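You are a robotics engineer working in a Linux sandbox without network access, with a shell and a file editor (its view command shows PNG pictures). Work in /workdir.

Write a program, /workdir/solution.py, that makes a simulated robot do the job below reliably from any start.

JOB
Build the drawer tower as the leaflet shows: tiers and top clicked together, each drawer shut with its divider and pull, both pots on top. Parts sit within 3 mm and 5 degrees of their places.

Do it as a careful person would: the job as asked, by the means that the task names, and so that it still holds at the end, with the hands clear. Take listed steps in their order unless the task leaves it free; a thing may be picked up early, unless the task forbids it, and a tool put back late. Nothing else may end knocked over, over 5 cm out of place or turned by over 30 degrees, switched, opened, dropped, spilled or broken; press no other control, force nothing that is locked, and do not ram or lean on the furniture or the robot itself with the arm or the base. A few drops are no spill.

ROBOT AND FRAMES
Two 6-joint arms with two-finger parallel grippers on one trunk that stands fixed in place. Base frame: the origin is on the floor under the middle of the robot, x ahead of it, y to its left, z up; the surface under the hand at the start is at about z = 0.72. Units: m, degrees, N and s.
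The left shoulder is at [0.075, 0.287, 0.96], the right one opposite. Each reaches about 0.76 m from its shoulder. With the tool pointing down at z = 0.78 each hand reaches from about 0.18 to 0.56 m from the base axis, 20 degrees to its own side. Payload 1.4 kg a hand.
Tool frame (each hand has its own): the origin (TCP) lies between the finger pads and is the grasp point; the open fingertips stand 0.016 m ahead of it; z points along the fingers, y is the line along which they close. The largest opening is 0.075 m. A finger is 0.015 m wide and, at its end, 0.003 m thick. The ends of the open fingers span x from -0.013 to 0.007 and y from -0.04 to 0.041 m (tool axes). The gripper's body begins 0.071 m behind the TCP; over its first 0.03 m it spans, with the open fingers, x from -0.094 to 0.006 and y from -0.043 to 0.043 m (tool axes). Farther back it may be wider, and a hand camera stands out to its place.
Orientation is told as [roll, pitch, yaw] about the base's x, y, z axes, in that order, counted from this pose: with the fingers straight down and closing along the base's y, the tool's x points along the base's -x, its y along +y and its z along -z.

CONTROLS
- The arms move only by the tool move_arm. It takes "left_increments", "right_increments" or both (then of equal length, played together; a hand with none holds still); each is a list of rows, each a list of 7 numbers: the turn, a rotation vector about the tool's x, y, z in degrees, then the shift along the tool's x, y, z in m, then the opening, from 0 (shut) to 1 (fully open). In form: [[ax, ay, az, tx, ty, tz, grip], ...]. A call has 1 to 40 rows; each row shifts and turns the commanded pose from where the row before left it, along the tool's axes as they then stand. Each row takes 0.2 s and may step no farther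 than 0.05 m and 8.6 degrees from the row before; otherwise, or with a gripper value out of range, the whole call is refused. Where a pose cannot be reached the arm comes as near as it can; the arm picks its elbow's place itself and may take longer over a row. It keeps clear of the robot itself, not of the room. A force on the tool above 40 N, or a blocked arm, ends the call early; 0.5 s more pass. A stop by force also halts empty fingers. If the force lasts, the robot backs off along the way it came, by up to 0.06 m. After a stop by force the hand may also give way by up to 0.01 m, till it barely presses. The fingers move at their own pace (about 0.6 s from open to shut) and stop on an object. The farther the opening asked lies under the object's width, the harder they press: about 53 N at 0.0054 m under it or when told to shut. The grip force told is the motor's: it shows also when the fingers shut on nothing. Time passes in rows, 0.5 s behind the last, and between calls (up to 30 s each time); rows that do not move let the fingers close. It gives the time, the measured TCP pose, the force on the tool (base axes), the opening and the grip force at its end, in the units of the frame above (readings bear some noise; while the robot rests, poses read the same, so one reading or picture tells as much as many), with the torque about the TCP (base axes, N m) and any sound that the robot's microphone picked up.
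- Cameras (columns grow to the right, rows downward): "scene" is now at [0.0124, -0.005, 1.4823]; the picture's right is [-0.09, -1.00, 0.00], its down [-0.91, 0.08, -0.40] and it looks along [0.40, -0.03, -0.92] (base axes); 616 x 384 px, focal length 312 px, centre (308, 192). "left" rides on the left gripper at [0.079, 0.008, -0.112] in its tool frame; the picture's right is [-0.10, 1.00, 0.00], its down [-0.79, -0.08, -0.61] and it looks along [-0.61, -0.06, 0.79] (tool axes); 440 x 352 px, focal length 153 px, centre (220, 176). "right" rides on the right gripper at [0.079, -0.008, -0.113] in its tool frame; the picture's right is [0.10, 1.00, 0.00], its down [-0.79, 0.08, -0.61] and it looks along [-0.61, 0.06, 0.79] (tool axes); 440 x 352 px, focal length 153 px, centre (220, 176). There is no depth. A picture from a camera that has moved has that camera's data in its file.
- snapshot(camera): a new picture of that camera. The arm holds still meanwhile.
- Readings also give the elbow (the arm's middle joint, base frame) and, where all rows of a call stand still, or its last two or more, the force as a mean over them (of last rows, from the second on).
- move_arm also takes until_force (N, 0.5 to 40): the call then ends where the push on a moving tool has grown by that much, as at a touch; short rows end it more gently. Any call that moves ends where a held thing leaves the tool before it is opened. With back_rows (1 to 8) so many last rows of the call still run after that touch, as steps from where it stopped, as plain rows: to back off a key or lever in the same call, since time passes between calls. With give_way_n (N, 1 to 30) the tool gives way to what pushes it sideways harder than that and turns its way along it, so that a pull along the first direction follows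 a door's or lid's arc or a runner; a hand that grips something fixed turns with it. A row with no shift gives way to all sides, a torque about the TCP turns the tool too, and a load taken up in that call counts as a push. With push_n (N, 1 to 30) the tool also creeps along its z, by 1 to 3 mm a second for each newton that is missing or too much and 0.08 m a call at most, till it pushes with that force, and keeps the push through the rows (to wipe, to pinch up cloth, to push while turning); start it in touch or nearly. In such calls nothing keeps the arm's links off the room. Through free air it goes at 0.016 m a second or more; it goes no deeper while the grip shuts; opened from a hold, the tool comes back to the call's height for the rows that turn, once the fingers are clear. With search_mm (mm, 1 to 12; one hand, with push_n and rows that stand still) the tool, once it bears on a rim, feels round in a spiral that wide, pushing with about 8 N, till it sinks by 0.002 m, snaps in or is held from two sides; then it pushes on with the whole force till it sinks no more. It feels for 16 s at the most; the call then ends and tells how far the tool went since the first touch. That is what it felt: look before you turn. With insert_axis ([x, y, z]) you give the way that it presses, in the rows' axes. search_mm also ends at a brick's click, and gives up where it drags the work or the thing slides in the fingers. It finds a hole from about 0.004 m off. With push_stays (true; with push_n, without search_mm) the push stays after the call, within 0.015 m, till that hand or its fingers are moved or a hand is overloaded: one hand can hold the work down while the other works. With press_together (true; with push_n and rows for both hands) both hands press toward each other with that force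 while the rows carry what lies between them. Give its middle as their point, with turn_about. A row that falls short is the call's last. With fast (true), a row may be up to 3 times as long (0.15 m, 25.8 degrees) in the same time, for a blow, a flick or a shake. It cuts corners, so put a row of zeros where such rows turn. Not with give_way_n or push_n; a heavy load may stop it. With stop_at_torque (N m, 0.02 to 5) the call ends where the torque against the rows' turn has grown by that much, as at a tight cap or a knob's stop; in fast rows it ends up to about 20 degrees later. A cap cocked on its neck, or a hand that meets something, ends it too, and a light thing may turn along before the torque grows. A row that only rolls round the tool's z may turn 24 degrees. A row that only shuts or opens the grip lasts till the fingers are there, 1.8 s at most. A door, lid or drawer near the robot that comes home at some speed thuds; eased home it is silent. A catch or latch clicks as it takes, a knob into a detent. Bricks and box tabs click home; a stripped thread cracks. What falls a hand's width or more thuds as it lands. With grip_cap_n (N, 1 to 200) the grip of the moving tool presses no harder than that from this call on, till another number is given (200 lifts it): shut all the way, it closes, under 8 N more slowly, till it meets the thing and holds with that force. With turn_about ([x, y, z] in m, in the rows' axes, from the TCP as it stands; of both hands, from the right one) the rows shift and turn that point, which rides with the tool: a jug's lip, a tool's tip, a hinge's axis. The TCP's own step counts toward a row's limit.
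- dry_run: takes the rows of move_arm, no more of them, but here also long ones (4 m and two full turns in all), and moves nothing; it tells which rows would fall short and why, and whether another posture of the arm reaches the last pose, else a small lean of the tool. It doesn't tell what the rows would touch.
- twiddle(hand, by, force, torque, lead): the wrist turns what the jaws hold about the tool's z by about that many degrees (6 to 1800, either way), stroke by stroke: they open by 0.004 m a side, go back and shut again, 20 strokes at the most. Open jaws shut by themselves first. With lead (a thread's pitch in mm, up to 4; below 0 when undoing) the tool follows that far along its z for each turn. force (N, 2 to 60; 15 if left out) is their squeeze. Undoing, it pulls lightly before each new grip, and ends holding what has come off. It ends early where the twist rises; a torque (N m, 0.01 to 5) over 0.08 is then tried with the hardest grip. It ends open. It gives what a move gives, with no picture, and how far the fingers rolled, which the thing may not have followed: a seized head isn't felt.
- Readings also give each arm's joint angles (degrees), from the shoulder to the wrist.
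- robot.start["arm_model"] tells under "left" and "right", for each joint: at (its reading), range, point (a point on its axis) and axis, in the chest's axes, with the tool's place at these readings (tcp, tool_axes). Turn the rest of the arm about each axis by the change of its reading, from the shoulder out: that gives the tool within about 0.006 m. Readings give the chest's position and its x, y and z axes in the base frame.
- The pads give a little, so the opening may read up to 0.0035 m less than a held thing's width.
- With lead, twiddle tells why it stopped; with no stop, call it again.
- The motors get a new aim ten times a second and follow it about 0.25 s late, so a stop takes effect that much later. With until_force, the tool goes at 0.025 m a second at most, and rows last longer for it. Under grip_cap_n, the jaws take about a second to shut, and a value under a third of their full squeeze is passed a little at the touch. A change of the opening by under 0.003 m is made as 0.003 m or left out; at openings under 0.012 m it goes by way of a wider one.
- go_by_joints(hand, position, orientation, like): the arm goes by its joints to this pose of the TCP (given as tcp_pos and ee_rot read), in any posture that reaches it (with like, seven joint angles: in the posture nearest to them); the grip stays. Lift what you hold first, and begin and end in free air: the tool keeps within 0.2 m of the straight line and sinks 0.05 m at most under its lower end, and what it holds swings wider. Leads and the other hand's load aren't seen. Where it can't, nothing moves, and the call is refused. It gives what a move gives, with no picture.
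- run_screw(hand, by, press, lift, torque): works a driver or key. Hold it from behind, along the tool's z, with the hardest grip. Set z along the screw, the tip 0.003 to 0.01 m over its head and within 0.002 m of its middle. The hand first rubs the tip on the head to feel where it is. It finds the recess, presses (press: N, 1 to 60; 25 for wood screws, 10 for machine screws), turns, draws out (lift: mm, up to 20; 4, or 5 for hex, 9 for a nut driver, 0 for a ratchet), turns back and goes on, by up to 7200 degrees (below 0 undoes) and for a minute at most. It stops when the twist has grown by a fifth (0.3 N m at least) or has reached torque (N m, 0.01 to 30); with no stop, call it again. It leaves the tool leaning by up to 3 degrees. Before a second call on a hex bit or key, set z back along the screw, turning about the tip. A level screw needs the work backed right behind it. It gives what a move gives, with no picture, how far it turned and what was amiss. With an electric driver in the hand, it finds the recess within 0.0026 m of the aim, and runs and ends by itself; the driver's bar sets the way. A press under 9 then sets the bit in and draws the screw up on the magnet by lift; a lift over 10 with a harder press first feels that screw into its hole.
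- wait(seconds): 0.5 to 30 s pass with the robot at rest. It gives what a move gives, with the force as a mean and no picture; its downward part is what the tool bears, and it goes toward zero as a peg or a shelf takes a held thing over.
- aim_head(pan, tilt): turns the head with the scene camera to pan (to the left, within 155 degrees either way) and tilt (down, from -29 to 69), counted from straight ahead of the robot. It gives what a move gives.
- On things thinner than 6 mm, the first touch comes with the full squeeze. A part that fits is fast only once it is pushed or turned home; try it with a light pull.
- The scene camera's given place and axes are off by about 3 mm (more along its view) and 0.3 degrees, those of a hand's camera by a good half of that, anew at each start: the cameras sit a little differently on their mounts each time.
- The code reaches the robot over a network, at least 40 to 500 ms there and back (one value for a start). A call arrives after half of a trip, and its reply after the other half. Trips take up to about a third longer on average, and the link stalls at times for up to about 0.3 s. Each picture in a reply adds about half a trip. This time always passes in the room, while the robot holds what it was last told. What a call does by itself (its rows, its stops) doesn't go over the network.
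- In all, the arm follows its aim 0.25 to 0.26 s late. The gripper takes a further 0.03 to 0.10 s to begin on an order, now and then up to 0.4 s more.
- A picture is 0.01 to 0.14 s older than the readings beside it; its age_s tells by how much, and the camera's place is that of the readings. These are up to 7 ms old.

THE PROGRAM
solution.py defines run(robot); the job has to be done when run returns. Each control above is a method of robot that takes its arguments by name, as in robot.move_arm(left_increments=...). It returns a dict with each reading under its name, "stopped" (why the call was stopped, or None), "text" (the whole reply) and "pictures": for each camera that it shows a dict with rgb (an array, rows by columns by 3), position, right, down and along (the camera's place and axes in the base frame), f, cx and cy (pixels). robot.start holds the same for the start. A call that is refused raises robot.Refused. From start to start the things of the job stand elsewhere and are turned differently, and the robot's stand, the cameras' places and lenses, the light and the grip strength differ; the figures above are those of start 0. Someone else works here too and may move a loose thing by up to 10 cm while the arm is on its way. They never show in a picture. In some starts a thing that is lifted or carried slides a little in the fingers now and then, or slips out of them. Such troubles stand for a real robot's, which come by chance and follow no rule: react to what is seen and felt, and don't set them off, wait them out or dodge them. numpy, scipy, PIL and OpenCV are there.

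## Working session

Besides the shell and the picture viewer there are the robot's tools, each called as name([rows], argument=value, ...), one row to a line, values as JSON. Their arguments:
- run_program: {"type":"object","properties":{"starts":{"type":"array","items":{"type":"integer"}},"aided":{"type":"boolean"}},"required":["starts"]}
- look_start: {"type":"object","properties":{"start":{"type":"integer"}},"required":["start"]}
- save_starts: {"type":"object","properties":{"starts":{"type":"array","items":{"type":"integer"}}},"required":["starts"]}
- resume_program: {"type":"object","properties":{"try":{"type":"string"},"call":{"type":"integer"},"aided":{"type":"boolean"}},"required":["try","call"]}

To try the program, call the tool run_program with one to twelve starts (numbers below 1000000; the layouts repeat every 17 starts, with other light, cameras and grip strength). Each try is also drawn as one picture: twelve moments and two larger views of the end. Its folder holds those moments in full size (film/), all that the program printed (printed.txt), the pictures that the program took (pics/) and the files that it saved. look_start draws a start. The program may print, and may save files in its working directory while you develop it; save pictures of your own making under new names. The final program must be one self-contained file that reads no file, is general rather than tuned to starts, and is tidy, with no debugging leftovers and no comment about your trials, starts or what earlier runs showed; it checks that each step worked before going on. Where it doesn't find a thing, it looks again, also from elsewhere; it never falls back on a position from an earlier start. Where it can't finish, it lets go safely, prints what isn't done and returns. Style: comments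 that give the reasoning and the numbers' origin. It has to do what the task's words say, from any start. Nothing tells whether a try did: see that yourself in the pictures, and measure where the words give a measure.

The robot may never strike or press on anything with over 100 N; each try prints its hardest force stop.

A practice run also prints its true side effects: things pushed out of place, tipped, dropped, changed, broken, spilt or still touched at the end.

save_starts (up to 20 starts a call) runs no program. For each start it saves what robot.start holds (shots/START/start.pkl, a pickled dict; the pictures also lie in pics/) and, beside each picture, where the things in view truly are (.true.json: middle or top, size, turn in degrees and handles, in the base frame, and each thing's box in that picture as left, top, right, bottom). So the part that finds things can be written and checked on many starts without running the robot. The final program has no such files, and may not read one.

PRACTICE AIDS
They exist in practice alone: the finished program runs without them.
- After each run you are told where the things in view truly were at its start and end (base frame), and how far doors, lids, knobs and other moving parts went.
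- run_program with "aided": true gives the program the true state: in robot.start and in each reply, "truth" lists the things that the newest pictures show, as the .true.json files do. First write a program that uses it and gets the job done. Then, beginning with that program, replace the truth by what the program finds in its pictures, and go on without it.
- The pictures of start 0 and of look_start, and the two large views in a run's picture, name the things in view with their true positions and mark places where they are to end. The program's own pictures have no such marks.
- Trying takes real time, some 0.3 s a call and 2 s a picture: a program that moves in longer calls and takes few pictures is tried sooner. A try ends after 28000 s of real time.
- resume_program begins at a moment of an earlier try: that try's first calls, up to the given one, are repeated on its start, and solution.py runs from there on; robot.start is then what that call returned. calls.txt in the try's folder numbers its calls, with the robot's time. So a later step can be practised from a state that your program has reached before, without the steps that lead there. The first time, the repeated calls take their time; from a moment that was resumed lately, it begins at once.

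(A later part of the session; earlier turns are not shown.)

```bash
cd /workdir; cat src/50_bench.py
```

```text
# ---------------------------------------------------------------------------------------------
# The bench: what stands where.
# ---------------------------------------------------------------------------------------------

BOARD_HALF = np.array([0.175, 0.45])  # the board measures 35 by 90 cm
FAIR_SCORE, FAIR_SUPPORT = 0.42, 0.62  # below these, a search or a fit has not met the thing itself
GOOD_SUPPORT = 0.7  # a true fit has nearly all its border on edges; the rest allows for shadows and glare
SLIVER = 30  # border points; fewer make a single short edge, which a search would find somewhere in any picture
PAD_PLANE = pose(axes=turn((np.pi / 2, 0, 0)))


def standing(mm, degrees):
    """The deviations of something that stands flat."""
    return spread((mm, mm, 0.1), (0.05, 0.05, degrees))


def sliding(thing):
    """The deviations of a held part that may have slid between the pads."""
    across = np.abs(thing.local[1, :3])
    return spread((3, 3, 5), 5) * np.r_[1 - across, across]


def evidence_of(sets):
    return sum(edges.evidence() for edges in sets)


class Bench:
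    def __init__(self, robot):
        self.robot, self.belief = robot, Belief()
        self.arms = [Arm(robot, self.belief, side) for side in ('left', 'right')]
        self.head = Frame(self.belief, camera_pose(robot.start['pictures']['scene']), spread((3, 3, 4), 0.3))
        self.tiers = [Thing(self.belief, colour + ' tier', TIER, colour) for colour in ('purple', 'pink', 'teal')]
        self.drawers = [Thing(self.belief, 'drawer', DRAWER, 'grey') for _ in self.tiers]
        self.pulls = [Thing(self.belief, 'pull', PULL, 'yellow') for _ in self.tiers]
        self.dividers = [Thing(self.belief, 'divider', DIVIDER, 'blue') for _ in self.tiers]
        self.tray = Thing(self.belief, 'top tray', TRAY, 'purple')
        self.pot = Thing(self.belief, 'clip pot', POT, 'green')
        self.cup = Thing(self.belief, 'pen cup', CUP, 'orange')
        self.things = [*self.tiers, self.tray, *self.drawers, self.pot, self.cup, *self.dividers, *self.pulls]
        self.belief.set(self.belief.values)
        self.board, self.fixed, self.light = None, [(PLATE, np.eye(4), None)], {}

    def other(self, arm):
        return self.arms[arm is self.arms[0]]

    def loose(self):
        return [thing for thing in self.things if thing.found and not thing.carrier and not thing.built]

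    def obstacles(self, besides=()):
        return [thing.solid for thing in self.things if thing.found and thing not in besides] + self.fixed

    def view(self, picture, frame):
        """Until the board is found, the middle of the arms' reach is taken to be mostly board."""
        view = View(picture, frame, [solid for arm in self.arms for solid in arm.solids()])
        pixels = np.mgrid[4:view.rgb.shape[1]:8, 4:view.rgb.shape[0]:8].reshape(2, -1).T
        points = view.on_level(pixels, BOARD_TOP)
        if self.board is None:
            pixels = pixels[(np.abs(points[:, :2] - (0.42, 0)) < (0.11, 0.35)).all(1)]
        else:
            pixels = pixels[self.off_board(points) < -0.01]
        free = view.first_hits(pixels, self.obstacles())[1] < 0
        self.light[frame] = view.light_on(pixels[free]) or self.light.get(frame, (np.float32(0), 50))
        view.sort_colours(*self.light[frame])
        return view

    def overview(self):
        return self.view(self.robot.snapshot(camera='scene')['pictures']['scene'], self.head)

    def close_view(self, arm):
        return self.view(arm.picture(), arm.camera)

    @staticmethod
    def plan_view(view, colour, z):
        """A grid of 4 mm cells over the table at height z, and the share of a colour in each."""
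        x, y = np.meshgrid(np.arange(0.08, 0.80, 4 * MM), np.arange(-0.72, 0.72, 4 * MM), indexing='ij')
        points = np.dstack([x, y, np.full_like(x, z)])
        pixels = view.project(points)
        return points, lookup(view.share[colour], pixels) * view.inside(pixels, 0)

    def find_board(self, view):
        """Its far edge and its ends are always in sight; the near edge may lie under the plate."""
        points, share = self.plan_view(view, 'board', BOARD_TOP)
        mask = cv2.morphologyEx((share > 0.5).astype(np.uint8), cv2.MORPH_OPEN, np.ones((3, 3)))
        _, labels, stats, _ = cv2.connectedComponentsWithStats(cv2.morphologyEx(mask, cv2.MORPH_CLOSE, np.ones((5, 5))))
        ahead = np.bincount(labels[np.abs(points[..., 1]) < 0.3], minlength=len(stats))
        cells = points[labels == 1 + ahead[1:].argmax()][:, :2]
        angle = np.radians((cv2.minAreaRect(cells.astype(np.float32))[2] + 45) % 90 - 45)
        R = turn((0, 0, angle))[:2, :2]
        low, high = np.percentile(cells @ R, (0.3, 99.7), axis=0)
        self.board = upright(*(R @ (high[0] - BOARD_HALF[0], (low[1] + high[1]) / 2)), BOARD_TOP, angle)
        self.fixed.append((LEAFLET, self.board, None))

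    def off_board(self, points):
        return (np.abs(carry(inverse(self.board), points)[..., :2]) - BOARD_HALF).max(-1)

    def seeds(self, view, thing, beyond):
        """Spots, up to so far beyond the board, under blobs of the thing's colour that nothing else explains."""
        shape = thing.shape
        points, share = self.plan_view(view, thing.colour, BOARD_TOP + shape.middle[2])
        outside = self.off_board(points)
        share[outside > -0.005] *= 1 - share[(outside > 0.01) & (outside < 0.08)].mean() ** 0.5  # the table may have that colour
        size = max(3, int(0.7 * (shape.high - shape.low)[:2].min() / (4 * MM)) | 1)
        level = cv2.blur(share.astype(np.float32), (size, size))
        chosen = (level > 0.3) & (outside < beyond)
        points, level = points[chosen], level[chosen]
        if len(points):
            solids = self.obstacles([thing])
            depth, owner, _ = view.first_hits(view.project(points), solids)
            explained = np.array([solid is LEAFLET or colour == thing.colour for solid, _, colour in solids] + [False])
            level[explained[owner] & (depth < np.linalg.norm(points - view.eye, axis=1) + 0.03)] = 0
        spots = []
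        while len(points) and level.max() > 0 and len(spots) < 8:
            spots.append(points[level.argmax()])
            level[np.linalg.norm(points - spots[-1], axis=1) < 0.6 * shape.radius + 0.012] = 0
        return spots

    def perch(self, view, spot):
        """Where the line of sight to a spot meets a part, on which the thing seen there must then lie."""
        solids = [thing.solid for thing in self.things if thing.found]
        (depth,), (owner,), _ = view.first_hits(view.project(spot[None]), solids)
        return view.eye + unit(spot - view.eye) * min(np.linalg.norm(spot - view.eye), depth if owner < len(solids) else np.inf)

    def match(self, view, thing, spot, radius):
        """The best score and pose of the thing standing near a spot, turned any way."""
        T = upright(*spot[:2], BOARD_TOP)
        stand_in = SimpleNamespace(shape=thing.shape, colour=thing.colour, pose=T)
        step = np.clip(3 * view.pixel_size(T[:3, 3]) / thing.shape.radius, 3 * DEG, 12 * DEG)
        turns = np.linspace(0, thing.shape.period, int(thing.shape.period / step) + 1, endpoint=False)
        score, guess = search(view, [stand_in], self.obstacles([thing]), T, radius, turns)
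        return score, guess @ T

    def adopt(self, view, thing, T, whole):
        """Fits the thing from pose T, and from the same turned half round, since most parts look much
        alike that way. Keeps the best fit if the picture bears out that share of the whole thing."""
        before, believed, results = self.belief.snapshot(), thing.pose, []
        for half_turns, reach in itertools.product(range(2 if thing.shape.period > np.pi else 1), (3, 6)):
            thing.put(T @ upright(0, 0, 0, half_turns * np.pi), standing(5, 6 if thing.shape.period > DEG else 0.1))
            for edges in fit([view], [thing], self.obstacles, reach):
                fair = min(edges.support(), edges.inner_support()) > FAIR_SUPPORT and edges.border.sum() > 8 \
                    and edges.hits().sum() > whole * len(Edges(view, thing, thing.pose, []))
                as_before = thing.found and alongside(thing.pose, believed, 15, 15)
                results.append((edges.evidence() + as_before * thing.lead, half_turns, fair, self.belief.snapshot()))
            self.belief.restore(before)
        evidence, half_turns, fair, snapshot = max(results, key=first_of, default=(0, 0, False, None))
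        if fair:
            self.belief.restore(snapshot)
            thing.found = True
            thing.lead = evidence - max((result[0] for result in results if result[1] != half_turns), default=evidence)
        return fair

    def survey(self, view, things, beyond=0.02):
        """Looks for these things anywhere in a picture. Returns those that it met."""
        met = []
        for colour in dict.fromkeys(thing.colour for thing in things):
            wanted = [thing for thing in things if thing.colour == colour]
            kinds = {thing.shape: thing for thing in wanted}.values()
            matches = [(*self.match(view, kind, spot, 0.4 * kind.shape.radius + 0.008), kind.shape)
                       for kind in kinds for spot in self.seeds(view, kind, beyond)]
            for score, T, shape in sorted(matches, key=lambda match: -match[0]):
                thing = next((thing for thing in wanted if thing.shape is shape and thing not in met), None)
                if thing and score > FAIR_SCORE and view.inside(view.project(T[:3, 3]), 25) and not self.taken(thing, T, 0.45) \
                        and self.adopt(view, thing, T, 0.65):
                    met.append(thing)
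        return met

    def locate(self, thing, sightings, spot):
        """Finds how a part lies from several views, each with its camera's pose; the first shows it over
        a spot. The cameras have moved on since, so this is worked out in a belief of its own."""
        scratch, shape, others = Belief(), thing.shape, self.obstacles([thing])
        double, views = Thing(scratch, thing.name, shape, thing.colour), [view for view, _ in sightings]
        for view, T in sightings:
            view.frame = Frame(scratch, T, spread(0.7, 0.2))
        scratch.set(scratch.values)
        before, results = scratch.snapshot(), []
        middles = spot + np.linspace(0, 0.08, 1500)[:, None] * unit(views[0].eye - spot)  # it may lie on something
        guesses = tumble([Patch(view, thing.colour, others, self.off_board) for view in views], shape, middles)
        for T in guesses + [self.match(view, thing, spot, 0.4 * shape.radius + 0.008)[1] for view in views[1:]]:
            scratch.restore(before)
            double.put(T, spread(5, 10))
            sets = fit(views, [double], lambda _: others, 6)
            hits, T = np.concatenate([np.zeros(0), *(edges.hits()[edges.border] for edges in sets)]), double.pose
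            if shape in (PULL, DIVIDER) and T[2, 2] < 0:  # these are the same upside down
                T = T @ turned_about(shape.middle, np.array([0, np.pi, 0]))
            stands = tilt_of(T) < 6 * DEG and abs(T[2, 3] - BOARD_TOP) < 4 * MM  # the likeliest way to lie
            if not self.taken(thing, T, 0.15):
                results.append(((1 + 0.1 * stands) * evidence_of(sets), hits.sum() / max(len(hits), 60), stands, T))
        _, support, stands, T = max(results, key=first_of, default=(0, 0, False, None))
        if support > GOOD_SUPPORT:
            if stands:
                thing.put(upright(*T[:2, 3], BOARD_TOP, yaw_of(T)), standing(3, 3))
            else:  # a cup is counted as turned so that its grasps across x are level
                thing.put(T @ upright(0, 0, 0, np.arctan2(T[2, 0], -T[2, 1]) * (shape is CUP)), spread(1.5, 2))
            thing.found, thing.lead = True, 0.0

    def turn_over_if_closed(self, view, pot):
        """From the side a pot looks the same either way up; only its open end shows inner edges.
        Tells whether the view shows it the other way round than it was believed to be."""
        poses, evidence = (pot.pose, pot.pose @ turned_about(pot.shape.middle, np.pi * X)), []
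        for T in poses:
            edges = Edges(view, SimpleNamespace(shape=pot.shape, colour=pot.colour, pose=T), T, self.obstacles([pot]))
            edges.measure(1.5)
            evidence.append(edges.evidence())
        wrong = evidence[1] > evidence[0] + 18  # about half of what an open end's inner edges add
        if wrong:
            pot.put(poses[1], spread(1.5, 2))
        return wrong

    def taken(self, thing, T, share):
        """Whether a part of the same colour is known to be in that place, to within a share of their size."""
        middle = carry(T, thing.shape.middle)
        return any(np.linalg.norm(carry(other.pose, other.shape.middle) - middle)
                   < share * (thing.shape.radius + other.shape.radius)
                   for other in self.things if other.found and other is not thing and other.colour == thing.colour)

    def align(self, view, things):
        """Fits things that are uncertain as one body. Returns the Edges of those that the picture bears out."""
        lead, guesses, sets = things[0], {}, {}
        # A held part can only slide between the pads, a standing one only on the board.
        pivot = lead.carrier.pose @ PAD_PLANE if isinstance(lead.carrier, Hand) else lead.pose
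        doubt = lead.doubt(view.frame)
        shift, twist, pixel = doubt[:3].max(), np.linalg.norm(doubt[3:] * pivot[:3, 2]), view.pixel_size(pivot[:3, 3])
        if shift + twist * lead.shape.radius > 1.5 * pixel:
            steps = min(int(3 * twist * lead.shape.radius / (2 * pixel)), 10)
            turns = np.linspace(-3, 3, 2 * steps + 1) * twist * (steps > 0)
            others = self.obstacles(things[:3])
            guesses = {lead: search(view, things[:3], others, pivot, 3.5 * shift + pixel, turns, 0.06)[1]}
        before = self.belief.snapshot()
        while things:
            sets = {edges.thing: edges for edges in fit([view], things, self.obstacles, 4 if guesses else 3, guesses)}
            weak = sorted((edges.support(), i) for i, edges in enumerate(map(sets.get, things)) if edges)
            if not weak or weak[0][0] > GOOD_SUPPORT:
                break
            self.belief.restore(before)
            things = things[:weak[0][1]] + things[weak[0][1] + 1:]
        if things and (not guesses or sum(edges.border.sum() for edges in sets.values()) >= SLIVER):
            return sets
        self.belief.restore(before)
        return {}

    def track(self, view, things):
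        """Like align; but unless they fit very well, also tries whether they have slipped or been pushed,
        or whether the arm stands farther from its model than it mostly does."""
        before, body = self.belief.snapshot(), things[0].body()
        sets = self.align(view, things)
        if sets and all(edges.hits().mean() > 0.8 for edges in sets.values()):
            return sets
        unmoved = self.belief.snapshot()
        self.belief.restore(before)
        if body.carrier:
            body.loosen(sliding(body))
        else:
            body.loosen(standing(5, 3))
            if view.frame.carrier:
                view.frame.carrier.unsettle()
        shifted = self.align(view, things)
        if evidence_of(shifted.values()) > 1.15 * evidence_of(sets.values()) + 5:
            return shifted
        self.belief.restore(unmoved)
        return sets

    def observe(self, view, wanted=(), besides=()):
        """Fits the big parts near by, which tell where the camera is, and then the wanted things.
        Returns the Edges of those that the picture bears out."""
        def in_sight(thing):
            middle = carry(thing.pose, thing.shape.middle)
            return view.inside(view.project(middle), 0) and 0 < view.local(middle)[2] and view.pixel_size(middle) < 3.5 * MM

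        bodies = {}
        for thing in wanted:
            bodies.setdefault(thing.body(), []).append(thing)
        marks = [thing for thing in self.marks() if in_sight(thing) and thing.body() not in [*bodies, *besides]]
        marks.sort(key=lambda thing: np.linalg.norm(thing.pose[:3, 3] - view.eye))
        sets = self.align(view, marks[:4]) if marks else {}
        for things in bodies.values():
            sets.update(self.track(view, things))
        return sets

    def marks(self):
        """The big parts that stand still and are not covered up, the highest first."""
        covered = [thing.carrier for thing in (*self.tiers, self.tray) if thing.carrier]
        big = [*self.tiers, self.tray, *(drawer for drawer in self.drawers if drawer.carrier not in covered)]
        marks = [thing for thing in big if thing.found and (thing.built or not thing.carrier)]
        return sorted(marks, key=lambda thing: -thing.pose[2, 3] - 0.02 * (thing.shape is not DRAWER))

    def tower(self):
        return [thing for thing in self.marks() if thing.built]

    def moved_things(self, view, things):
        """Those of the things in whose place the picture shows bare board."""
        moved_away = []
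        for thing in things:
            pixels = view.project(carry(thing.pose, (thing.shape.outline + thing.shape.middle / 5) / 1.2))
            owner = view.first_hits(pixels, [thing.solid] + self.obstacles([thing]))[1]
            shown = pixels[(owner == 0) & view.inside(pixels)]
            if len(shown) > 0.5 * len(pixels) and lookup(view.share['board'], shown).mean() > 0.55:
                moved_away.append(thing)
        return moved_away
```

```bash
cd /workdir; cat src/60_planner.py
```

```text
# ---------------------------------------------------------------------------------------------
# Planning: grasps, free places and routes. Options are ranked by costs that add up. A cost of 1 is
# one mild drawback, such as a tool that leans by 35 degrees or a joint 8 degrees from its limit.
# ---------------------------------------------------------------------------------------------

TIP = 0.016  # from the TCP to the fingertips
X, Y, Z = np.eye(3)
SIGHT = unit(np.array([-0.079, 0, 0.112]))  # from a hand's camera to its TCP
LEANS = np.radians([0, 15, -15, 30, -30, 42, -42])
# How far the pads may be tipped and twisted against a part where no square grasp is in reach.
SKEWS = np.radians([(0, 0), (0, 14), (0, -14), (14, 0), (-14, 0), (0, 26), (0, -26), (24, 0), (-24, 0), (33, 0), (-33, 0)])
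FINGER_SKIN = {side: FINGERS[side].skin(5 * MM) for side in (-1, 1)}
WRIST_SKIN = np.vstack([circle(0.06 * np.cos(a), -0.166 + 0.06 * np.sin(a), 18, x=-0.044)  # a ball round its two last axes
                        for a in np.radians([-20, 0, 20, 40])])
BODY_SKIN = np.vstack([PALM.skin(20 * MM), STALK.skin(15 * MM), WRIST_SKIN])
# Shifts and leans with which a hand may rise from either end of a route, the plainest first.
WAYS_UP = sorted(itertools.product([0 * Z, *circle(0.025, 0, 8), *circle(0.06, 0, 8), *circle(0.12, 0, 8)],
                                   np.radians([0, 12, 24, 36])),
                 key=lambda way: np.linalg.norm(way[0]) + 0.15 * way[1])

# A grasp tells the tool's pose in the part's frame, and how much deeper the fingertips then feel for the ground.
Grasp = namedtuple('Grasp', 'pose width opening cost feel', defaults=[0.0])
Move = namedtuple('Move', 'arm grasp goal skew')


def gripper_skin(opening):
    return np.vstack([FINGER_SKIN[side] + Y * side * opening / 2 for side in (-1, 1)] + [BODY_SKIN])


def admits(shape, grasp, along):
    """Whether the gripper keeps off the part, open, and also nearly shut and 2 mm off along the pads."""
    nearly_shut = carry(grasp.pose, gripper_skin(grasp.width + 2 * MM))
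    return shape.distance(carry(grasp.pose, gripper_skin(grasp.opening))).min() > 1.9 * MM \
        and all(shape.distance(nearly_shut + error * MM * along).min() > 0.5 * MM for error in (-2, 2))


def pinches(shape, top, along, width, depth, spots=(0,), leans=LEANS, gaps=(8,), cost=0.0, feel=0.0):
    """Grasps from above (sizes in mm) of a wall that runs through the point top. The tool may lean
    only within the wall's plane, or the pads would not lie flat."""
    grasps = []
    for spot, lean, gap, x in itertools.product(spots, leans, gaps, (along, -along)):
        R = turn(lean * np.cross(x, Z)) @ np.c_[x, np.cross(x, Z), -Z]
        tool = pose((top + spot * along - (depth - 6 * np.sin(abs(lean))) * Z) * MM - TIP * R[:, 2], R)
        shallow = max(0, 0.57 + (R @ SIGHT)[2]) / 0.2  # a camera that hangs low sees a seat edge on
        penalty = cost + (lean / (35 * DEG)) ** 2 + shallow ** 2 + (max(gaps) - gap) / 4
        grasps.append(Grasp(tool, width * MM, (width + 2 * gap) * MM, penalty, feel * MM))
    return [grasp for grasp in grasps if admits(shape, grasp, along)]


def all_round(shape, middle, closing, width, beyond):
    """Grasps of a fallen part from any side, the fingertips so far beyond a middle (sizes in mm).
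    The nearer one is to a grasp from above, the better the part can be stood up with it."""
    grasps = []
    for angle, y in itertools.product(np.arange(0, 360, 10) * DEG, (closing, -closing)):
        z = turn(angle * closing) @ np.roll(closing, 1)
        tool = pose((middle + beyond * z) * MM - TIP * z, np.c_[np.cross(y, z), y, z])
        grasps.append(Grasp(tool, width * MM, (width + 14) * MM, 2 + np.arccos(-z[2]) / (10 * DEG)))
    return [grasp for grasp in grasps if admits(shape, grasp, grasp.pose[:3, 0])]


def flat_pinches():
    """Grasps of a divider that lies flat: across its long edges, and best near one end, with the
    fingers' broad side outward. That leaves room for the other hand."""
    grasps, spots = [], ((32, 6), (38, 7), (8, 20), (-8, 20))
    for (spot, cost), end, face, lean, short in itertools.product(spots, (1, -1), (1, -1), LEANS[:3], (2, 6)):
        R = turn(lean * Z) @ np.c_[-end * X, end * face * Z, face * Y]
        tool = pose(np.array([end * spot, -face * short, 15]) * MM - TIP * R[:, 2], R)
        grasps.append(Grasp(tool, 30 * MM, 42 * MM, cost + short / 4 + abs(lean) / (10 * DEG), (short + 5) * MM))
    return grasps


def set_down(shape, grasp):
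    """How a part is let go, counted from standing. If the hand would have to lean too far to stand it
    up, it is let go tipped and falls onto its base or a side; with a finger under it, it is laid flat."""
    lean = np.arccos(np.clip(-grasp.pose[2, 2], -1, 1))
    if lean < 46 * DEG:
        return np.eye(4)
    R = turn((lean - 35 * DEG * (not grasp.feel)) * unit(np.cross(Z, grasp.pose[:3, 2])))
    return pose(np.r_[-R[:2] @ shape.middle, -(shape.outline @ R[2]).min()], R)


def skewed(grasp, skew):
    """A grasp with the pads tipped or twisted against the part's faces; the squeeze takes the part along."""
    (tip, twist), pad = skew, carry(grasp.pose, 0.6 * TIP * Z)
    return grasp._replace(pose=turned_about(pad, tip * grasp.pose[:3, 0] + twist * Z) @ grasp.pose,
                          opening=min(grasp.opening + 0.015 * abs(tip) + 0.02 * abs(twist), FULL_OPENING))


def all_grasps():
    """A part may slide in the fingers, so they take it as deep as it allows. The tray's walls are
    only 12 mm high inside, so there the fingertips go on till they touch its floor."""
    sides = (-1, 1)
    return {
        TIER: [g for s in sides for g in pinches(TIER, (s * 47.5, 0, 44), Y, 9, 25, (-12, 5, 22), gaps=(8, 5))]
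        + pinches(TIER, (0, 59.75, 44), X, 4.5, 22, (-10, 10), gaps=(8, 5), cost=0.5),
        TRAY: [g for s in sides for g in pinches(TRAY, (s * 50.5, 0, 21), Y, 3, 10, (s * 8, s * 24), gaps=(7, 5), feel=3.5)
               + pinches(TRAY, (0, s * 60.5, 21), X, 3, 10, (s * 16, s * 24), gaps=(7, 5), cost=0.3, feel=3.5)],
        DRAWER: pinches(DRAWER, (0, -57.9, 35), X, 3, 11, (-19, 19), gaps=(7, 5), cost=1)
        + pinches(DRAWER, (0, -57.9, 35), X, 3, 20, (-22, 22), gaps=(7, 5))
        + pinches(DRAWER, (0, 57.9, 35), X, 3, 20, (-8, 8), gaps=(7, 5))
        + [g for s in sides for g in pinches(DRAWER, (s * 40.9, 0, 35), Y, 3, 16, (-10, -24, 32), gaps=(7, 5))],
        PULL: pinches(PULL, (0, 0, 19), X, 24, 15, gaps=(7, 5)) + pinches(PULL, (0, -8.5, 19), Y, 16, 15, gaps=(7, 5))
        + pinches(PULL, (0, 7, 19), Y, 30, 15, gaps=(7, 5)),
        DIVIDER: pinches(DIVIDER, (0, 0, 30), X, 3, 13, (-8, 0, 8), gaps=(7,)),
        POT: [g for along in (X, Y) for g in pinches(POT, (0, 0, 34), along, 40, 18, gaps=(8, 5))],
        CUP: [g for angle in np.arange(0, 180, 22.5) * DEG
              for g in pinches(CUP, (0, 0, 60), turn(angle * Z) @ X, 44, 24, gaps=(8, 5))],
    }


def edge_pinches(shape, height, spots):
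    """Grasps of a box that stands on edge: across its height, over a wall at these spots and their mirror images."""
    return [grasp for (x, y), side in itertools.product(spots, (1, -1))
            for grasp in all_round(shape, (side * x, y, height / 2), Z, height, 16)]


def fallen_grasps():
    """A tray that leans on something has its back covered, but its walls can be taken aslant."""
    return {
        TIER: edge_pinches(TIER, 44, [(47.5, 5), (25, 59.75)])
        + [g for s in (1, -1) for g in all_round(TIER, (s * 47.5, -62, 27), X, 9, 16)],
        DRAWER: edge_pinches(DRAWER, 35, [(40.9, -35), (40.9, 35), (25, -57.9), (25, 57.9)]),
        TRAY: edge_pinches(TRAY, 21, [(50.5, -55), (50.5, 0), (50.5, 55), (25, -60.5), (25, 60.5)])
        + [g for s in (1, -1) for g in pinches(TRAY, (s * 50.5, 0, 21), Y, 3, 8, (-25, 0, 25), LEANS[1:], (5,), cost=14)
           + pinches(TRAY, (0, s * 60.5, 21), X, 3, 8, (-20, 0, 20), LEANS[1:], (5,), cost=14)],
        PULL: all_round(PULL, (0, 0, 9.75), Y, 24, 6) + all_round(PULL, (0, -8.5, 9.75), X, 16, 3),
        DIVIDER: flat_pinches(),
        POT: all_round(POT, (0, 0, 17), X, 40, 4) + all_round(POT, (0, 0, 17), Y, 40, 4),
        CUP: all_round(CUP, (0, 0, 30), X, 44, 8),
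    }


def clearance(points, obstacles, enough=0.03):
    """The least distance of some points from the obstacles and the board, if it is less than enough."""
    least = min(enough, points[:, 2].min() - BOARD_TOP)
    for solid, T, _ in obstacles:
        local = carry(inverse(T), points)
        local = local[((local > solid.low - enough) & (local < solid.high + enough)).all(1)]
        if len(local):
            least = min(least, solid.distance(local).min())
    return least


def crowding(T, grasp, stages, obstacles):
    """Inf if the gripper would touch something at any stage of holding a part at pose T; else a small
    cost. It may be open at all stages but those that tilt the part."""
    points = [carry(stage @ T @ grasp.pose, gripper_skin(opening)) for stage in stages
              for opening in (grasp.width, grasp.opening) if opening == grasp.width or tilt_of(stage) < DEG]
    room = clearance(np.vstack(points), obstacles)
    return max(0.0, 1 - room / (6 * MM)) if room > 1.5 * MM else np.inf


def posture_cost(arm, tools):
    """Inf out of reach; grows near the joints' limits and the trunk, as the elbow straightens (at 14
    degrees), and near postures that have just led to a setback."""
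    angles, margin = arm.hand.solve(tools)
    room, elbow = arm.hand.trunk_room(angles), angles[:, 2]
    cost = (np.maximum([1.8 - margin / (10 * DEG), 1.5 - room / 0.012, 2.75 - elbow / (20 * DEG)], 0) ** 2).sum(0)
    cost += sum(1.5 * np.exp(-((angles - other) ** 2).sum(1) / (30 * DEG) ** 2) for other in arm.shunned)
    return np.where((margin > 5 * DEG) & (room > 1 * MM) & (elbow > 27 * DEG), cost, np.inf)


def skid(arm, tool):
    """How far the soft arm lets the fingertips skid aside for each mm that it aims below what they touch."""
    angles = arm.hand.solve([tool])[0][0]
    motion = arm.chain.forward(angles)[1][:3] @ arm.give(angles, 1, carry(tool, TIP * Z))
    return motion / motion[2]


def rising(height):
    """The stages of a way straight up. A stage is a motion, in base axes, away from where a part stands."""
    return [pose(Z * height * share) for share in (0, 1 / 3, 2 / 3, 1)]


def on_board(thing):
    """A part that has fallen beside the board is planned for as if it lay as high as the others."""
    return lifted(thing.pose, max(0, BOARD_TOP - carry(thing.pose, thing.shape.outline)[:, 2].min()))


def taking(thing):
    return rising(thing.shape.high[2] / 2 + 0.02)


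def above(thing, tool, gap):
    """The tool's pose, lifted until the fingertips are that far above the part."""
    top = carry(thing.pose, thing.shape.outline)[:, 2].max()
    return lifted(tool, top + gap - carry(tool, TIP * Z)[2])


def short_of(thing, tool, gap):
    """Where the way into a grasp begins: over a part that stands, and back along the fingers from one that is tilted."""
    return above(thing, tool, gap) if tilt_of(thing.pose) < 8 * DEG else tool @ pose(-(0.025 + gap) * Z)


PLAIN_LIFT = rising(0.04)


def grasp_costs(arm, poses, grasps, stages):
    """For each pose of a part and each grasp: the cost of the worst stage."""
    tools = (np.asarray(poses)[:, None] @ np.array([grasp.pose for grasp in grasps])).reshape(-1, 4, 4)
    costs = np.full(len(tools), np.inf)
    wrists = tools[:, :3, 3] - 0.2 * tools[:, :3, 2]
    near = np.flatnonzero(np.linalg.norm(wrists - arm.chain.points[0], axis=1) < 0.6)
    costs[near] = 0
    for stage in stages:
        if len(near):
            costs[near] = np.maximum(costs[near], posture_cost(arm, stage @ tools[near]))
            near = near[np.isfinite(costs[near])]
    return costs.reshape(len(poses), -1) + [grasp.cost / 2 for grasp in grasps]


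class Planner:
    def __init__(self, bench):
        self.bench, self.grasps, self.fallen_grasps = bench, all_grasps(), fallen_grasps()

    def holds(self, thing, T, grasps, stages, obstacles=None):
        """The costs of all the ways to hold a part at pose T, by (arm, index of the grasp)."""
        obstacles = obstacles or self.bench.obstacles([thing])
        crowded = functools.cache(lambda index: crowding(T, grasps[index], stages, obstacles))
        costs = {(arm, index): cost + crowded(index) for arm in self.bench.arms
                 for index, cost in enumerate(grasp_costs(arm, [T], grasps, stages)[0]) if np.isfinite(cost)}
        return {way: cost for way, cost in costs.items() if np.isfinite(cost)}

    def room_map(self, besides, reserved=()):
        """Returns a function that tells how far points on the board are from all that stands there."""
        corner, cell = np.array([0.0, -0.8]), 4 * MM
        free = np.ones((200, 400), np.uint8)
        for solid, T, _ in [*self.bench.obstacles(besides), *reserved]:
            if solid is not PLATE:
                outline = (carry(T, np.vstack(solid.lumps))[:, :2] - corner) / cell
                cv2.fillConvexPoly(free, cv2.convexHull(outline[:, ::-1].round().astype(np.int32)), 0)
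        room = cv2.distanceTransform(free, cv2.DIST_L2, 5) * cell
        return lambda points: lookup(room, (points[..., 1::-1] - corner[::-1]) / cell)

    def free_poses(self, thing, reserved=(), pitch=0.025):
        """Poses on the board where the part would stand clear of everything, with a cost for tight ones."""
        shape, board = thing.shape, self.bench.board
        half = (shape.high - shape.low)[:2] / 2
        footprint = np.array([(x, y, 0) for x in np.linspace(-1, 1, 7) for y in np.linspace(-1, 1, 7)]) * np.r_[half, 0]
        spots = itertools.product(*(np.arange(-size, size, pitch) for size in BOARD_HALF))
        turns = np.arange(16) * 22.5 * DEG
        poses = np.array([board @ upright(x, y, 0) for x, y in spots])[:, None] @ [upright(0, 0, 0, a) for a in turns]
        poses = poses.reshape(-1, 4, 4)
        points = footprint @ poses[:, :3, :3].swapaxes(1, 2) + poses[:, None, :3, 3]
        room = self.room_map([thing], reserved)(points).min(1)
        # It may overhang a little, but not stand where the plate hides it.
        good = (room > 0.012) & (self.bench.off_board(points).max(1) < 0.25 * half.min()) & (poses[:, 0, 3] > 0.235)
        return poses[good], np.maximum(1 - room[good] / 0.03, 0)

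    def grasps_of(self, thing):
        """If the part is held, the grasp as it now is comes first."""
        held = [arm.grasp._replace(pose=inverse(thing.local)) for arm in self.bench.arms if arm.held is thing]
        return held + self.grasps[thing.shape] + self.fallen_grasps[thing.shape] * bool(thing.fallen)

    def approaches(self, thing):
        """The part's grasps at each skew. A big part that was twisted would sweep its neighbours aside."""
        for skew in SKEWS:
            if thing.shape in (PULL, POT) or not skew[1]:
                yield skew, [skewed(grasp, skew) for grasp in self.grasps_of(thing)]

    def ways_to_take(self, thing, obstacles=None):
        """The costs of the ways to get hold of a part, and the least skew that allows any."""
        for arm in self.bench.arms:
            if arm.held is thing:
                return {(arm, 0): 0.0}, SKEWS[0]
        for skew, grasps in self.approaches(thing):
            ways = self.holds(thing, on_board(thing), grasps, taking(thing), obstacles)
            if thing.fallen:
                ways = {(arm, index): cost for (arm, index), cost in ways.items()
                        if arm.hand.solve([short_of(thing, thing.pose @ grasps[index].pose, 0.02)])[1][0] > 2 * DEG}
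            if ways:
                return ways, skew
        return {}, SKEWS[0]

    def in_the_way(self, thing, staying):
        """One of the fewest loose neighbours without which the part could be taken, or None."""
        movable = [other for other in self.bench.loose() if other is not thing and other not in staying
                   and other.shape is not DIVIDER and distances(other.pose, thing.pose) < 0.35]
        options, obstacles, T = [], self.bench.obstacles([thing, *movable]), on_board(thing)
        for skew, grasps in self.approaches(thing):
            for (_, index), cost in self.holds(thing, T, grasps, taking(thing), obstacles).items():
                met = [other for other in movable if np.isinf(crowding(T, grasps[index], taking(thing), [other.solid]))]
                options.append((cost + 4 * len(met) + 6 * np.linalg.norm(skew), met))
        met = min(options, key=first_of, default=(0, []))[1]
        return max(met, key=lambda other: len(self.ways_to_take(other)[0]), default=None)

    def plan(self, thing, goals, tower, reserved=()):
        """The next move toward one of the goals, each a pose with its stages: straight there, or else to
        a free place where a better grasp can be had. Without goals, just to a free place, from which
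        it can be taken again once the tower stands."""
        grasps = self.grasps_of(thing)
        starts, skew = self.ways_to_take(thing)
        ends = {}
        for goal, stages in goals:
            for (arm, index), cost in self.holds(thing, goal, grasps, stages).items():
                if thing.shape is PULL:  # it rides 2.5 mm on the wall before it drops, with 2 mm to spare along it
                    cost += min((skid(arm, goal @ grasps[index].pose) @ goal[:3, 0] / 0.4) ** 2, 4)
                if cost < ends.get((arm, index), (np.inf,))[0]:
                    ends[arm, index] = cost, goal
        best = min(((starts[way] + 2 * cost, Move(way[0], grasps[way[1]], goal, skew))
                    for way, (cost, goal) in ends.items() if way in starts), key=first_of, default=(np.inf, None))
        detour = 20 if thing.shape is DIVIDER else 3  # out of its holder, a divider only just stands
        least = detour + 2 * min((cost for cost, _ in ends.values()), default=0)
        if not starts or (goals and not ends) or best[0] < least + min(starts.values()):
            return best[1]

        poses, costs = self.free_poses(thing, [tower, *reserved])
        if not len(poses):
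            return best[1]
        costs = costs + 2 * np.linalg.norm(poses[:, :3, 3] - thing.pose[:3, 3], axis=1)
        nearest = np.min([np.linalg.norm(poses[:, :2, 3] - arm.chain.points[0, :2], axis=1) for arm in self.bench.arms], 0)
        costs += 10 * np.maximum(nearest - 0.38, 0)
        chosen = np.random.default_rng(0).permutation(len(poses))[:500]
        poses, costs = poses[chosen], costs[chosen]
        laid = [grasp._replace(pose=set_down(thing.shape, grasp) @ grasp.pose) for grasp in grasps]

        def leg(ways):
            cheapest = sorted(ways, key=ways.get)[:14]
            return cheapest, np.hstack([ways[arm, index] + grasp_costs(arm, poses, [laid[index]], PLAIN_LIFT[::3])
                                        for arm, index in cheapest])

        def roomiest(T, ways, costs):
            least = np.inf, None
            for k in np.argsort(costs):
                if costs[k] < least[0]:
                    least = min(least, (costs[k] + crowding(T, laid[ways[k][1]], PLAIN_LIFT, obstacles), ways[k]), key=first_of)
            return least

        first, down = leg(starts)
        second, up = leg({way: 2 * cost for way, (cost, _) in ends.items()}) if goals else ([], np.zeros((len(poses), 1)))
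        obstacles = self.bench.obstacles([thing]) + [tower] * (not goals)
        bounds = detour + costs + down.min(1) + up.min(1)
        for i in np.argsort(bounds)[:200]:
            if bounds[i] < best[0]:
                cost, way = roomiest(poses[i], first, down[i])
                total = detour + costs[i] + cost + (roomiest(poses[i], second, up[i])[0] if goals and way else 0)
                if total < best[0]:
                    grasp = grasps[way[1]]
                    best = total, Move(way[0], grasp, poses[i] @ set_down(thing.shape, grasp), skew)
        return best[1]

    def meeting(self, giver):
        """How the other hand can take the divider over, with the pose in the air at which they meet; or None.
        With their narrow sides facing, the robot lets its hands come to 3 cm from each other."""
        taker = self.bench.other(giver)
        held, obstacles = self.grasps_of(giver.held)[0], self.bench.obstacles([giver.held])
        grasps = [grasp for grasp in self.grasps[DIVIDER] if grasp.pose[0, 0] * held.pose[0, 3] > 0.99 * abs(held.pose[0, 3])
                  and abs(grasp.pose[0, 3] - held.pose[0, 3]) > 0.03]
        if not grasps:
            return None
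        poses = [pose((x, y, z), turn(yaw * Z) @ turn(roll * X)) for x, y, z, yaw, roll in itertools.product(
            (0.3, 0.38), (-0.08, 0, 0.08), (0.9, 0.97), np.arange(24) * 15 * DEG, np.radians([-60, -45, -30, 30, 45, 60]))]
        costs = grasp_costs(giver, poses, [held], PLAIN_LIFT[:1]) + grasp_costs(taker, poses, grasps, PLAIN_LIFT[::3])
        for i, k in zip(*np.unravel_index(np.argsort(costs, None), costs.shape)):
            grippers = (carry(poses[i] @ grasp.pose, gripper_skin(grasp.opening)) for grasp in (held, grasps[k]))
            if np.isfinite(costs[i, k]) and all(clearance(points, obstacles) > 0.025 for points in grippers):
                return Move(taker, grasps[k], poses[i], SKEWS[0])
        return None

    def showing(self, arm):
        """A tool pose, well over the tower, that turns the face of the held divider to the head's camera."""
        choices = itertools.product((0.28, 0.34), (-0.1, 0, 0.1), np.radians([15, 30]), np.radians([90, -90]), LEANS)
        poses = np.array([pose((x, y, 0.94), turn(lean * Y) @ turn(yaw * Z) @ turn(pitch * Y))
                          for x, y, lean, yaw, pitch in choices])
        tools, sights = poses @ inverse(arm.held.local), unit(poses[:, :3, 3] - self.bench.head.pose[:3, 3])
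        return tools[np.argmin(posture_cost(arm, tools) + 3 * tools[:, 2, 2] - 3 * np.abs((sights * poses[:, :3, 1]).sum(1)))]

    def route(self, arm, goal):
        """Angles from where the arm is to the goal's angles, rising no higher than it must; or None."""
        points = gripper_skin(arm.reading('gripper_width'))
        if arm.held:
            points = np.vstack([points, carry(arm.held.local, arm.held.shape.outline)])
        riders = [thing for thing in self.bench.things if thing.rides_on(arm.hand)]
        obstacles = self.bench.obstacles(riders) + self.bench.other(arm).solids()
        ends = np.array([arm.hand.angles, goal])
        tools = arm.hand.poses(ends)
        room = np.array([clearance(carry(T, points), obstacles) for T in tools])
        trunk_room = arm.hand.trunk_room(ends)

        def clear(a, b, widening):
            """Next to its ends a route can't have more room than they have; from there it widens to 2 cm."""
            steps = np.linspace(a, b, int(np.abs(b - a).max() / (2 * DEG)) + 2)
            for T, gap in zip(arm.hand.poses(steps), arm.hand.trunk_room(steps)):
                gained = widening * distances(tools, T) - 2 * MM
                if gap < min(0.012, *(trunk_room + gained)) \
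                        or clearance(carry(T, points), obstacles) < min(0.02, *(room + gained)):
                    return False
            return True

        @functools.cache
        def way_up(k, height, widening):
            """Straight up from an end if that can be; else aslant, or leaning to reach farther."""
            T = lifted(tools[k], max(0, height - tools[k][2, 3]))
            across = np.cross(unit(np.r_[T[:2, 3] - arm.chain.points[0, :2], 0]), Z)
            angles, margin = arm.hand.solve([moved(T, np.r_[shift, lean * across]) for shift, lean in WAYS_UP], ends[k])
            return next((up for up in angles[(margin > 2 * DEG) & (angles[:, 2] > 24 * DEG)][:20]
                         if clear(ends[k], up, widening)), None)

        # Loose parts may have been moved, so all but short ways lead over the tallest of them.
        low = min(T[2, 3] for T in tools)
        if np.linalg.norm((tools[0] - tools[1])[:2, 3]) > 0.04:
            low = max(low, *(T[2, 3] - carry(T, points)[:, 2].min() + BOARD_TOP + CUP.high[2] + 0.02 for T in tools))
        middle = arm.hand.solve([pose((0.32, arm.chain.points[0, 1] * 0.7, 0.99), FINGERS_DOWN)])[0][0]
        for widening, via, height in itertools.product((0.1, 0), ([], [middle]), np.arange(low, max(1.03, low + 0.01), 0.03)):
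            path = [way_up(0, height, widening), *via, way_up(1, height, widening)]
            if all(angles is not None for angles in path) and all(clear(a, b, widening) for a, b in zip(path, path[1:])):
                path = [ends[0], *path, goal]
                return [b for a, b in zip(path, path[1:]) if np.abs(b - a).max() > 1e-3] or [goal]
        return None

    def viewpoints(self, arm, target, distance, face=None):
        """Angles, with their costs, from which the hand's camera sees a point well from above, and
        a face with this normal not edge on."""
        sight = unit(turn(14 * DEG * Y) @ arm.mount[:3, 2])  # a little beyond the fingertips
        tools = []
        for yaw, lean, pitch in itertools.product(np.arange(0, 360, 30) * DEG, (0, 20 * DEG), (0, 20 * DEG, 35 * DEG)):
            outward = unit(np.r_[target[:2] - arm.chain.points[0, :2], 0])
            R = turn(pitch * np.cross(outward, Z)) @ turn(yaw * Z) @ FINGERS_DOWN @ turn(lean * Y)
            tools.append(pose(target - R @ (sight * distance + arm.mount[:3, 3]), R))
        tools = np.array(tools)
        sights = tools[:, :3, :3] @ sight
        costs = posture_cost(arm, tools) + 3 * (1 + sights[:, 2])
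        if face is not None:
            costs += 10 * np.maximum(0.45 - np.abs(sights @ face), 0)
        points, obstacles = gripper_skin(arm.opening), self.bench.obstacles()
        order = [i for i in np.argsort(costs) if np.isfinite(costs[i]) and clearance(carry(tools[i], points), obstacles) > 0.02]
        return [(costs[i], angles) for i, angles in zip(order, arm.hand.solve(tools[order])[0])] if order else []
```

```bash
cd /workdir; cat src/70_handling.py
```

```text
# ---------------------------------------------------------------------------------------------
# Handling: looking, taking and putting down.
# ---------------------------------------------------------------------------------------------

ASTRAY = 0.12  # how far beyond the board a lost part is sought: someone may move it by 10 cm


class Setback(Exception):
    """A step did not go as planned; it is taken up again from what is then seen."""


class NoGrasp(Setback):
    """No hand can take a part, or there is no place for it; nothing has been done to it."""


def angles_for(arm, tool):
    angles, margin = arm.hand.solve([tool])
    if margin[0] < 0:
        raise Setback('out of reach')
    return angles[0]


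class Handling:
    def __init__(self, robot):
        self.bench = Bench(robot)
        self.planner = Planner(self.bench)
        self.parked = set()

    def travel(self, arm, angles, opening=None, wary=False, alone=True):
        """As a rule, only one arm is over the board at a time."""
        if alone:
            self.park(self.bench.other(arm))
        self.parked.discard(arm)
        arm.bound_for = angles
        self.go(arm, angles, opening, wary)

    def go(self, arm, angles, opening=None, wary=False):
        """If wary, it looks out before it comes down. Where the robot stops short of its own trunk,
        nothing has been touched, and another way is tried."""
        for _ in range(3):
            arm.regain_step()
            path, barred = self.planner.route(arm, angles), len(arm.hand.barred)
            if path is None:
                raise Setback('there is no free way')
            arm.opening = arm.opening if opening is None else opening
            if wary and len(path) > 1:
                arrived = arm.follow(path[:-1]) and self.look_out(arm) and arm.follow(path[-1:])
            else:
                arrived = arm.follow(path)
            self.check_grip(arm)
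            if arrived:
                return
            if len(arm.hand.barred) == barred:
                break
        raise Setback('the arm was stopped on its way')

    def look_out(self, arm):
        """Makes sure that no part tall enough to be hit has left its place."""
        tall = [thing for thing in self.bench.loose() if thing.shape not in (PULL, DIVIDER)]
        for thing in self.bench.moved_things(self.bench.close_view(arm), tall):
            thing.forget()
            raise Setback(f'the {thing.name} has been moved')
        return True

    def travel_to(self, arm, tool, opening=None, wary=False):
        self.travel(arm, angles_for(arm, tool), opening, wary)

    def park(self, arm):
        """Beside the board and high up, where the arm hides nothing from the head's camera."""
        if arm not in self.parked:
            place = pose((0.25, np.copysign(0.42, arm.chain.points[0, 1]), 1.0), FINGERS_DOWN)
            self.go(arm, arm.hand.solve([place])[0][0])
            self.parked.add(arm)

    def park_both(self):
        for arm in sorted(self.bench.arms, key=lambda arm: -arm.hand.pose[2, 3]):
            self.park(arm)

    def slide(self, arm, *tools, **options):
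        path = arm.line(*tools)
        arrived = path is not None and arm.follow(path, **options)
        self.check_grip(arm)
        if not arrived:
            raise Setback('a straight move fell short')

    def settle(self, arm, tool, within, tries=3):
        """Each move ends about 0.6 mm off by chance, and more after a long one, so correct and read again."""
        for _ in range(tries):
            miss = motion_to(tool, arm.hand.pose)
            if np.linalg.norm(miss[:3]) + 0.03 * np.linalg.norm(miss[3:]) < within:
                break
            self.slide(arm, tool)

    def press(self, arm, angles, force):
        """Presses straight down at the fingertips, which touch at these angles."""
        tip = carry(arm.hand.poses(angles), TIP * Z)
        if not arm.follow([angles], pace=0.008, free=False, extra=[arm.give(angles, force, tip)]):
            raise Setback('the press was stopped')
        arm.in_step &= force < 24  # from about 28 N on, the robot shifts its commanded pose without a word

    def look(self, arm, wanted=()):
        return self.bench.observe(self.bench.close_view(arm), wanted)

    def views_of(self, target, count, distance=0.2, face=None):
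        """Takes a hand's camera to unlike places from which it sees a point; yields the arm each time."""
        options = [(cost, arm, angles) for arm in self.bench.arms if not arm.held
                   for cost, angles in self.planner.viewpoints(arm, target, distance, face)]
        return self.visit(options, count)

    def views_round(self, thing, count):
        face = thing.pose[:3, 1] if thing.shape is DIVIDER else None
        return self.views_of(carry(thing.pose, thing.shape.middle), count, face=face)

    def visit(self, options, count):
        visited = []
        while options and len(visited) < count:
            costs = [cost + 0.5 * (arm in self.parked)
                     - 1.5 * min((np.linalg.norm(angles - other) for other in visited), default=0)
                     for cost, arm, angles in options]
            _, arm, angles = options.pop(int(np.argmin(costs)))
            visited.append(angles)
            self.travel(arm, angles)
            yield arm

    def take_stock(self):
        bench = self.bench
        self.park_both()
        if bench.board is None:
            view = bench.overview()
            bench.find_board(view)
            bench.survey(view, bench.things)
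        for arm in bench.arms:
            self.calibrate(arm)
        self.find_missing()
        bench.fixed += [(HOLDER, divider.pose, 'wood') for divider in bench.dividers if divider.found]

    def calibrate(self, arm):
        """Pictures of the big parts from unlike postures tell how the arm's readings are off."""
        marks = self.bench.marks()
        marks.sort(key=lambda thing: np.linalg.norm(thing.pose[:2, 3] - (0.4, arm.chain.points[0, 1] / 2)))
        options = [(cost, arm, angles) for mark in marks[:4]
                   for cost, angles in self.planner.viewpoints(arm, mark.pose[:3, 3], 0.26)]
        good = 0
        for _ in self.visit(options, 6):
            good += bool(self.look(arm))
            if good == 3:
                break

    def find_missing(self):
        """Looks for the parts whose place is not known: with the head's camera, then with the hands'."""
        bench = self.bench

        def missing():
            return [thing for thing in bench.things if not thing.found]

        if missing():
            self.park_both()
            view = bench.overview()
            # From afar, a fallen part may seem to stand.
            bench.survey(view, [thing for thing in missing() if thing.losses < 2], ASTRAY)
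            self.find_fallen(view, missing())
        for x, y in itertools.product((-0.11, 0.09), (-0.3, -0.1, 0.1, 0.3)):
            for arm in self.views_of(carry(bench.board, np.array([x, y, 0])), 1, 0.28) if missing() else ():
                view = bench.close_view(arm)
                bench.observe(view)
                bench.survey(view, missing(), ASTRAY)
                self.find_fallen(view, missing())
        for thing in missing():
            thing.forget()

    def find_fallen(self, view, things):
        """Looks from three sides at the blobs of their colours that a view shows."""
        bench, eye = self.bench, view.frame.pose
        leads = {thing: [bench.perch(view, spot) for spot in bench.seeds(view, thing, ASTRAY)[:2]]
                 for thing in things if thing.losses > 1}
        for thing, spots in leads.items():
            while spots and not thing.found:
                spot, sightings = spots.pop(0), [(view, eye)]
                for face in (X, Y, Z):
                    for arm in self.views_of(spot, 1, 0.19 + 1.5 * thing.shape.radius, face):
                        close_view = bench.close_view(arm)
                        bench.observe(close_view)
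                        sightings.append((close_view, arm.camera.pose))
                if len(sightings) > 2:
                    bench.locate(thing, sightings, spot)

    def check_stock(self):
        for thing in self.bench.moved_things(self.bench.overview(), self.bench.loose()):
            thing.forget()
        self.find_missing()

    def examine(self, arm, thing):
        """Finds a loose part anew in a picture from close by."""
        view = self.bench.close_view(arm)
        seen = self.recognise(view, thing)
        if seen and thing.shape in (POT, CUP) and thing.losses > 1 and self.bench.turn_over_if_closed(view, thing):
            raise Setback(f'the {thing.name} lies the other way round')
        return seen

    def recognise(self, view, thing):
        bench = self.bench
        if thing.fallen:
            return thing in bench.observe(view, [thing])
        if thing.examined and thing in bench.observe(view, [thing]):
            return True
        if not thing.examined:
            bench.observe(view, besides=[thing])
        score, T = bench.match(view, thing, thing.pose[:3, 3], 0.012)
        in_place = score > 0.7 * FAIR_SCORE and bench.adopt(view, thing, T, 0.3)
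        thing.examined = in_place or bool(bench.survey(view, [thing], ASTRAY))
        return thing.examined

    def inspect(self, thing):
        if not any(self.examine(arm, thing) for arm in self.views_round(thing, 2)):
            thing.forget()
            raise Setback(f'the {thing.name} is not in its place')

    def take(self, thing, choose):
        """Picks a loose part up, by the move that choose() gives (if any) once the part has been seen closely."""
        if isinstance(thing.carrier, Hand):
            return choose()
        # A pull is too small for the head's camera to tell its turn; the hand that takes a divider sees it edge on.
        if thing.shape in (PULL, DIVIDER) and not thing.examined and not thing.fallen:
            self.inspect(thing)
        for _ in range(4):
            move = choose()
            if move is None:
                return None
            arm, approach, believed = move.arm, skewed(move.grasp, move.skew), thing.pose
            self.travel_to(arm, short_of(thing, thing.pose @ approach.pose, 0.02), approach.opening, wary=True)
            if not self.examine(arm, thing):
                self.inspect(thing)
                continue
            thing.turn_nearest_to(believed)
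            if alongside(thing.pose, believed, 8, 8):
                try:
                    tool = self.grasp(arm, thing, move.grasp, move.skew)
                except Setback:
                    thing.forget(upset=True)
                    raise
                self.slide(arm, lifted(tool, 0.03))
                return move
        raise Setback(f'the {thing.name} was elsewhere each time')

    def grasp(self, arm, thing, grasp, skew):
        """Gets hold of the part. Returns the tool's pose at which it did."""
        approach = skewed(grasp, skew)
        tool = thing.pose @ approach.pose
        self.slide(arm, short_of(thing, tool, 0.005), tool)
        self.settle(arm, tool, 1.5 * MM)
        if grasp.feel:
            self.slide(arm, tool @ pose(grasp.feel * Z), pace=0.003, free=False)
        error = motion_to(inverse(arm.hand.pose) @ thing.pose @ approach.pose, np.eye(4))
        if skew.any():  # a hard grip would jam the part against the board or in its holder
            arm.grip(0.0, grip_cap_n=6)
            arm.follow(arm.line(lifted(tool, 0.015)) or [], pace=0.005, free=False)
        # The pads give, so the opening may read up to 3.5 mm less than the part's width.
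        if not -4.5 * MM < arm.grip(0.0, grip_cap_n=200) - grasp.width < 2 * MM or arm.reading('gripper_width') < 1 * MM:
            arm.grip(approach.opening)
            raise Setback(f'the fingers missed the {thing.name}')
        # The pads square the part up and centre it; within their plane it stays as it stood.
        across = np.abs(grasp.pose[:3, 1])
        thing.put(arm.hand.pose @ moved(np.eye(4), error * (1, 0, 1, 0, 1, 0)) @ inverse(grasp.pose),
                  spread(0.6, 0.6) + spread(4, 4) * np.r_[1 - across, across] * np.linalg.norm(skew), arm.hand,
                  remembered=np.r_[1 - across, across])
        arm.held, arm.grasp = thing, grasp
        return tool

    def hand_over(self, giver, move):
        thing, (taker, grasp, T, skew) = giver.held, move
        self.travel_to(giver, T @ inverse(thing.local))
        self.watch(giver)
        self.travel(taker, angles_for(taker, short_of(thing, thing.pose @ grasp.pose, 0.03)), grasp.opening, alone=False)
        self.look(taker, [thing])
        self.grasp(taker, thing, grasp, skew)
        self.release(giver)
        self.withdraw(giver, giver.hand.pose @ pose(-0.05 * Z))
        self.park(giver)
        self.watch(taker)

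    def release(self, arm):
        arm.grip(arm.grasp.opening)
        arm.held = None

    def watch(self, arm, others=()):
        """Looks at the held part, and at other things. Returns those that the picture bears out."""
        seen = self.look(arm, [arm.held, *others])
        self.check_grip(arm)
        return seen

    def show(self, arm):
        """A hand sees the divider that it holds edge on, so the head's camera has to tell whether it has slid.
        That is coarser than what was known before, and is only taken up if it differs."""
        thing, bench = arm.held, self.bench
        self.travel_to(arm, self.planner.showing(arm))
        before, believed = bench.belief.snapshot(), thing.local
        thing.loosen(sliding(thing))
        if thing not in bench.observe(bench.overview(), [thing]) or alongside(thing.local, believed, 4, 2):
            bench.belief.restore(before)

    def check_grip(self, arm):
        thing = arm.held
        if thing and arm.reading('gripper_width') < arm.grasp.width / 3:
            arm.held = None
            thing.forget(upset=True)
            raise Setback(f'the {thing.name} has slipped out')

    def withdraw(self, arm, tool):
        """Straight toward a pose, as far as the arm reaches."""
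        way = motion_to(tool, arm.hand.pose)
        lines = (arm.line(moved(arm.hand.pose, share * way)) for share in (1, 0.7, 0.45, 0.2))
        arm.follow(next((line for line in lines if line), []), pace=0.02)

    def back_off(self, arm):
        """Up out of whatever the hand has got into."""
        if arm.hand.pose[2, 3] < 0.96:
            self.withdraw(arm, lifted(arm.hand.pose, 0.06))
        arm.regain_step()

    def put_down(self, arm, goal):
        thing = arm.held
        self.travel_to(arm, lifted(goal, 0.025) @ inverse(thing.local), wary=True)
        self.watch(arm)
        tool = goal @ inverse(thing.local)
        self.slide(arm, lifted(tool, 0.006))
        self.slide(arm, lifted(tool, -0.002), free=False)
        self.watch(arm)
        T = thing.pose
        if (thing.shape.outline @ (T - goal)[2, :3] + (T - goal)[2, 3]).max() > 9 * MM:  # half the height of a pull
            raise Setback(f'something has been put where the {thing.name} was to go')
        self.release(arm)
        thing.put(upright(*T[:2, 3], BOARD_TOP, yaw_of(T)), standing(1.5, 1.5), remembered=(1, 1, 0, 0, 0, 1))
        tipped = tilt_of(goal) > DEG  # then it rests on a finger, which is drawn out from under it
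        self.withdraw(arm, arm.hand.pose @ pose(-0.05 * Z) if tipped else above(thing, arm.hand.pose, 0.02))
        if tipped:
            thing.forget(upset=True)
            self.find_missing()
        elif not self.examine(arm, thing):
            self.inspect(thing)
        if thing.fallen or not thing.found:
            raise Setback(f'the {thing.name} does not stand yet')
```

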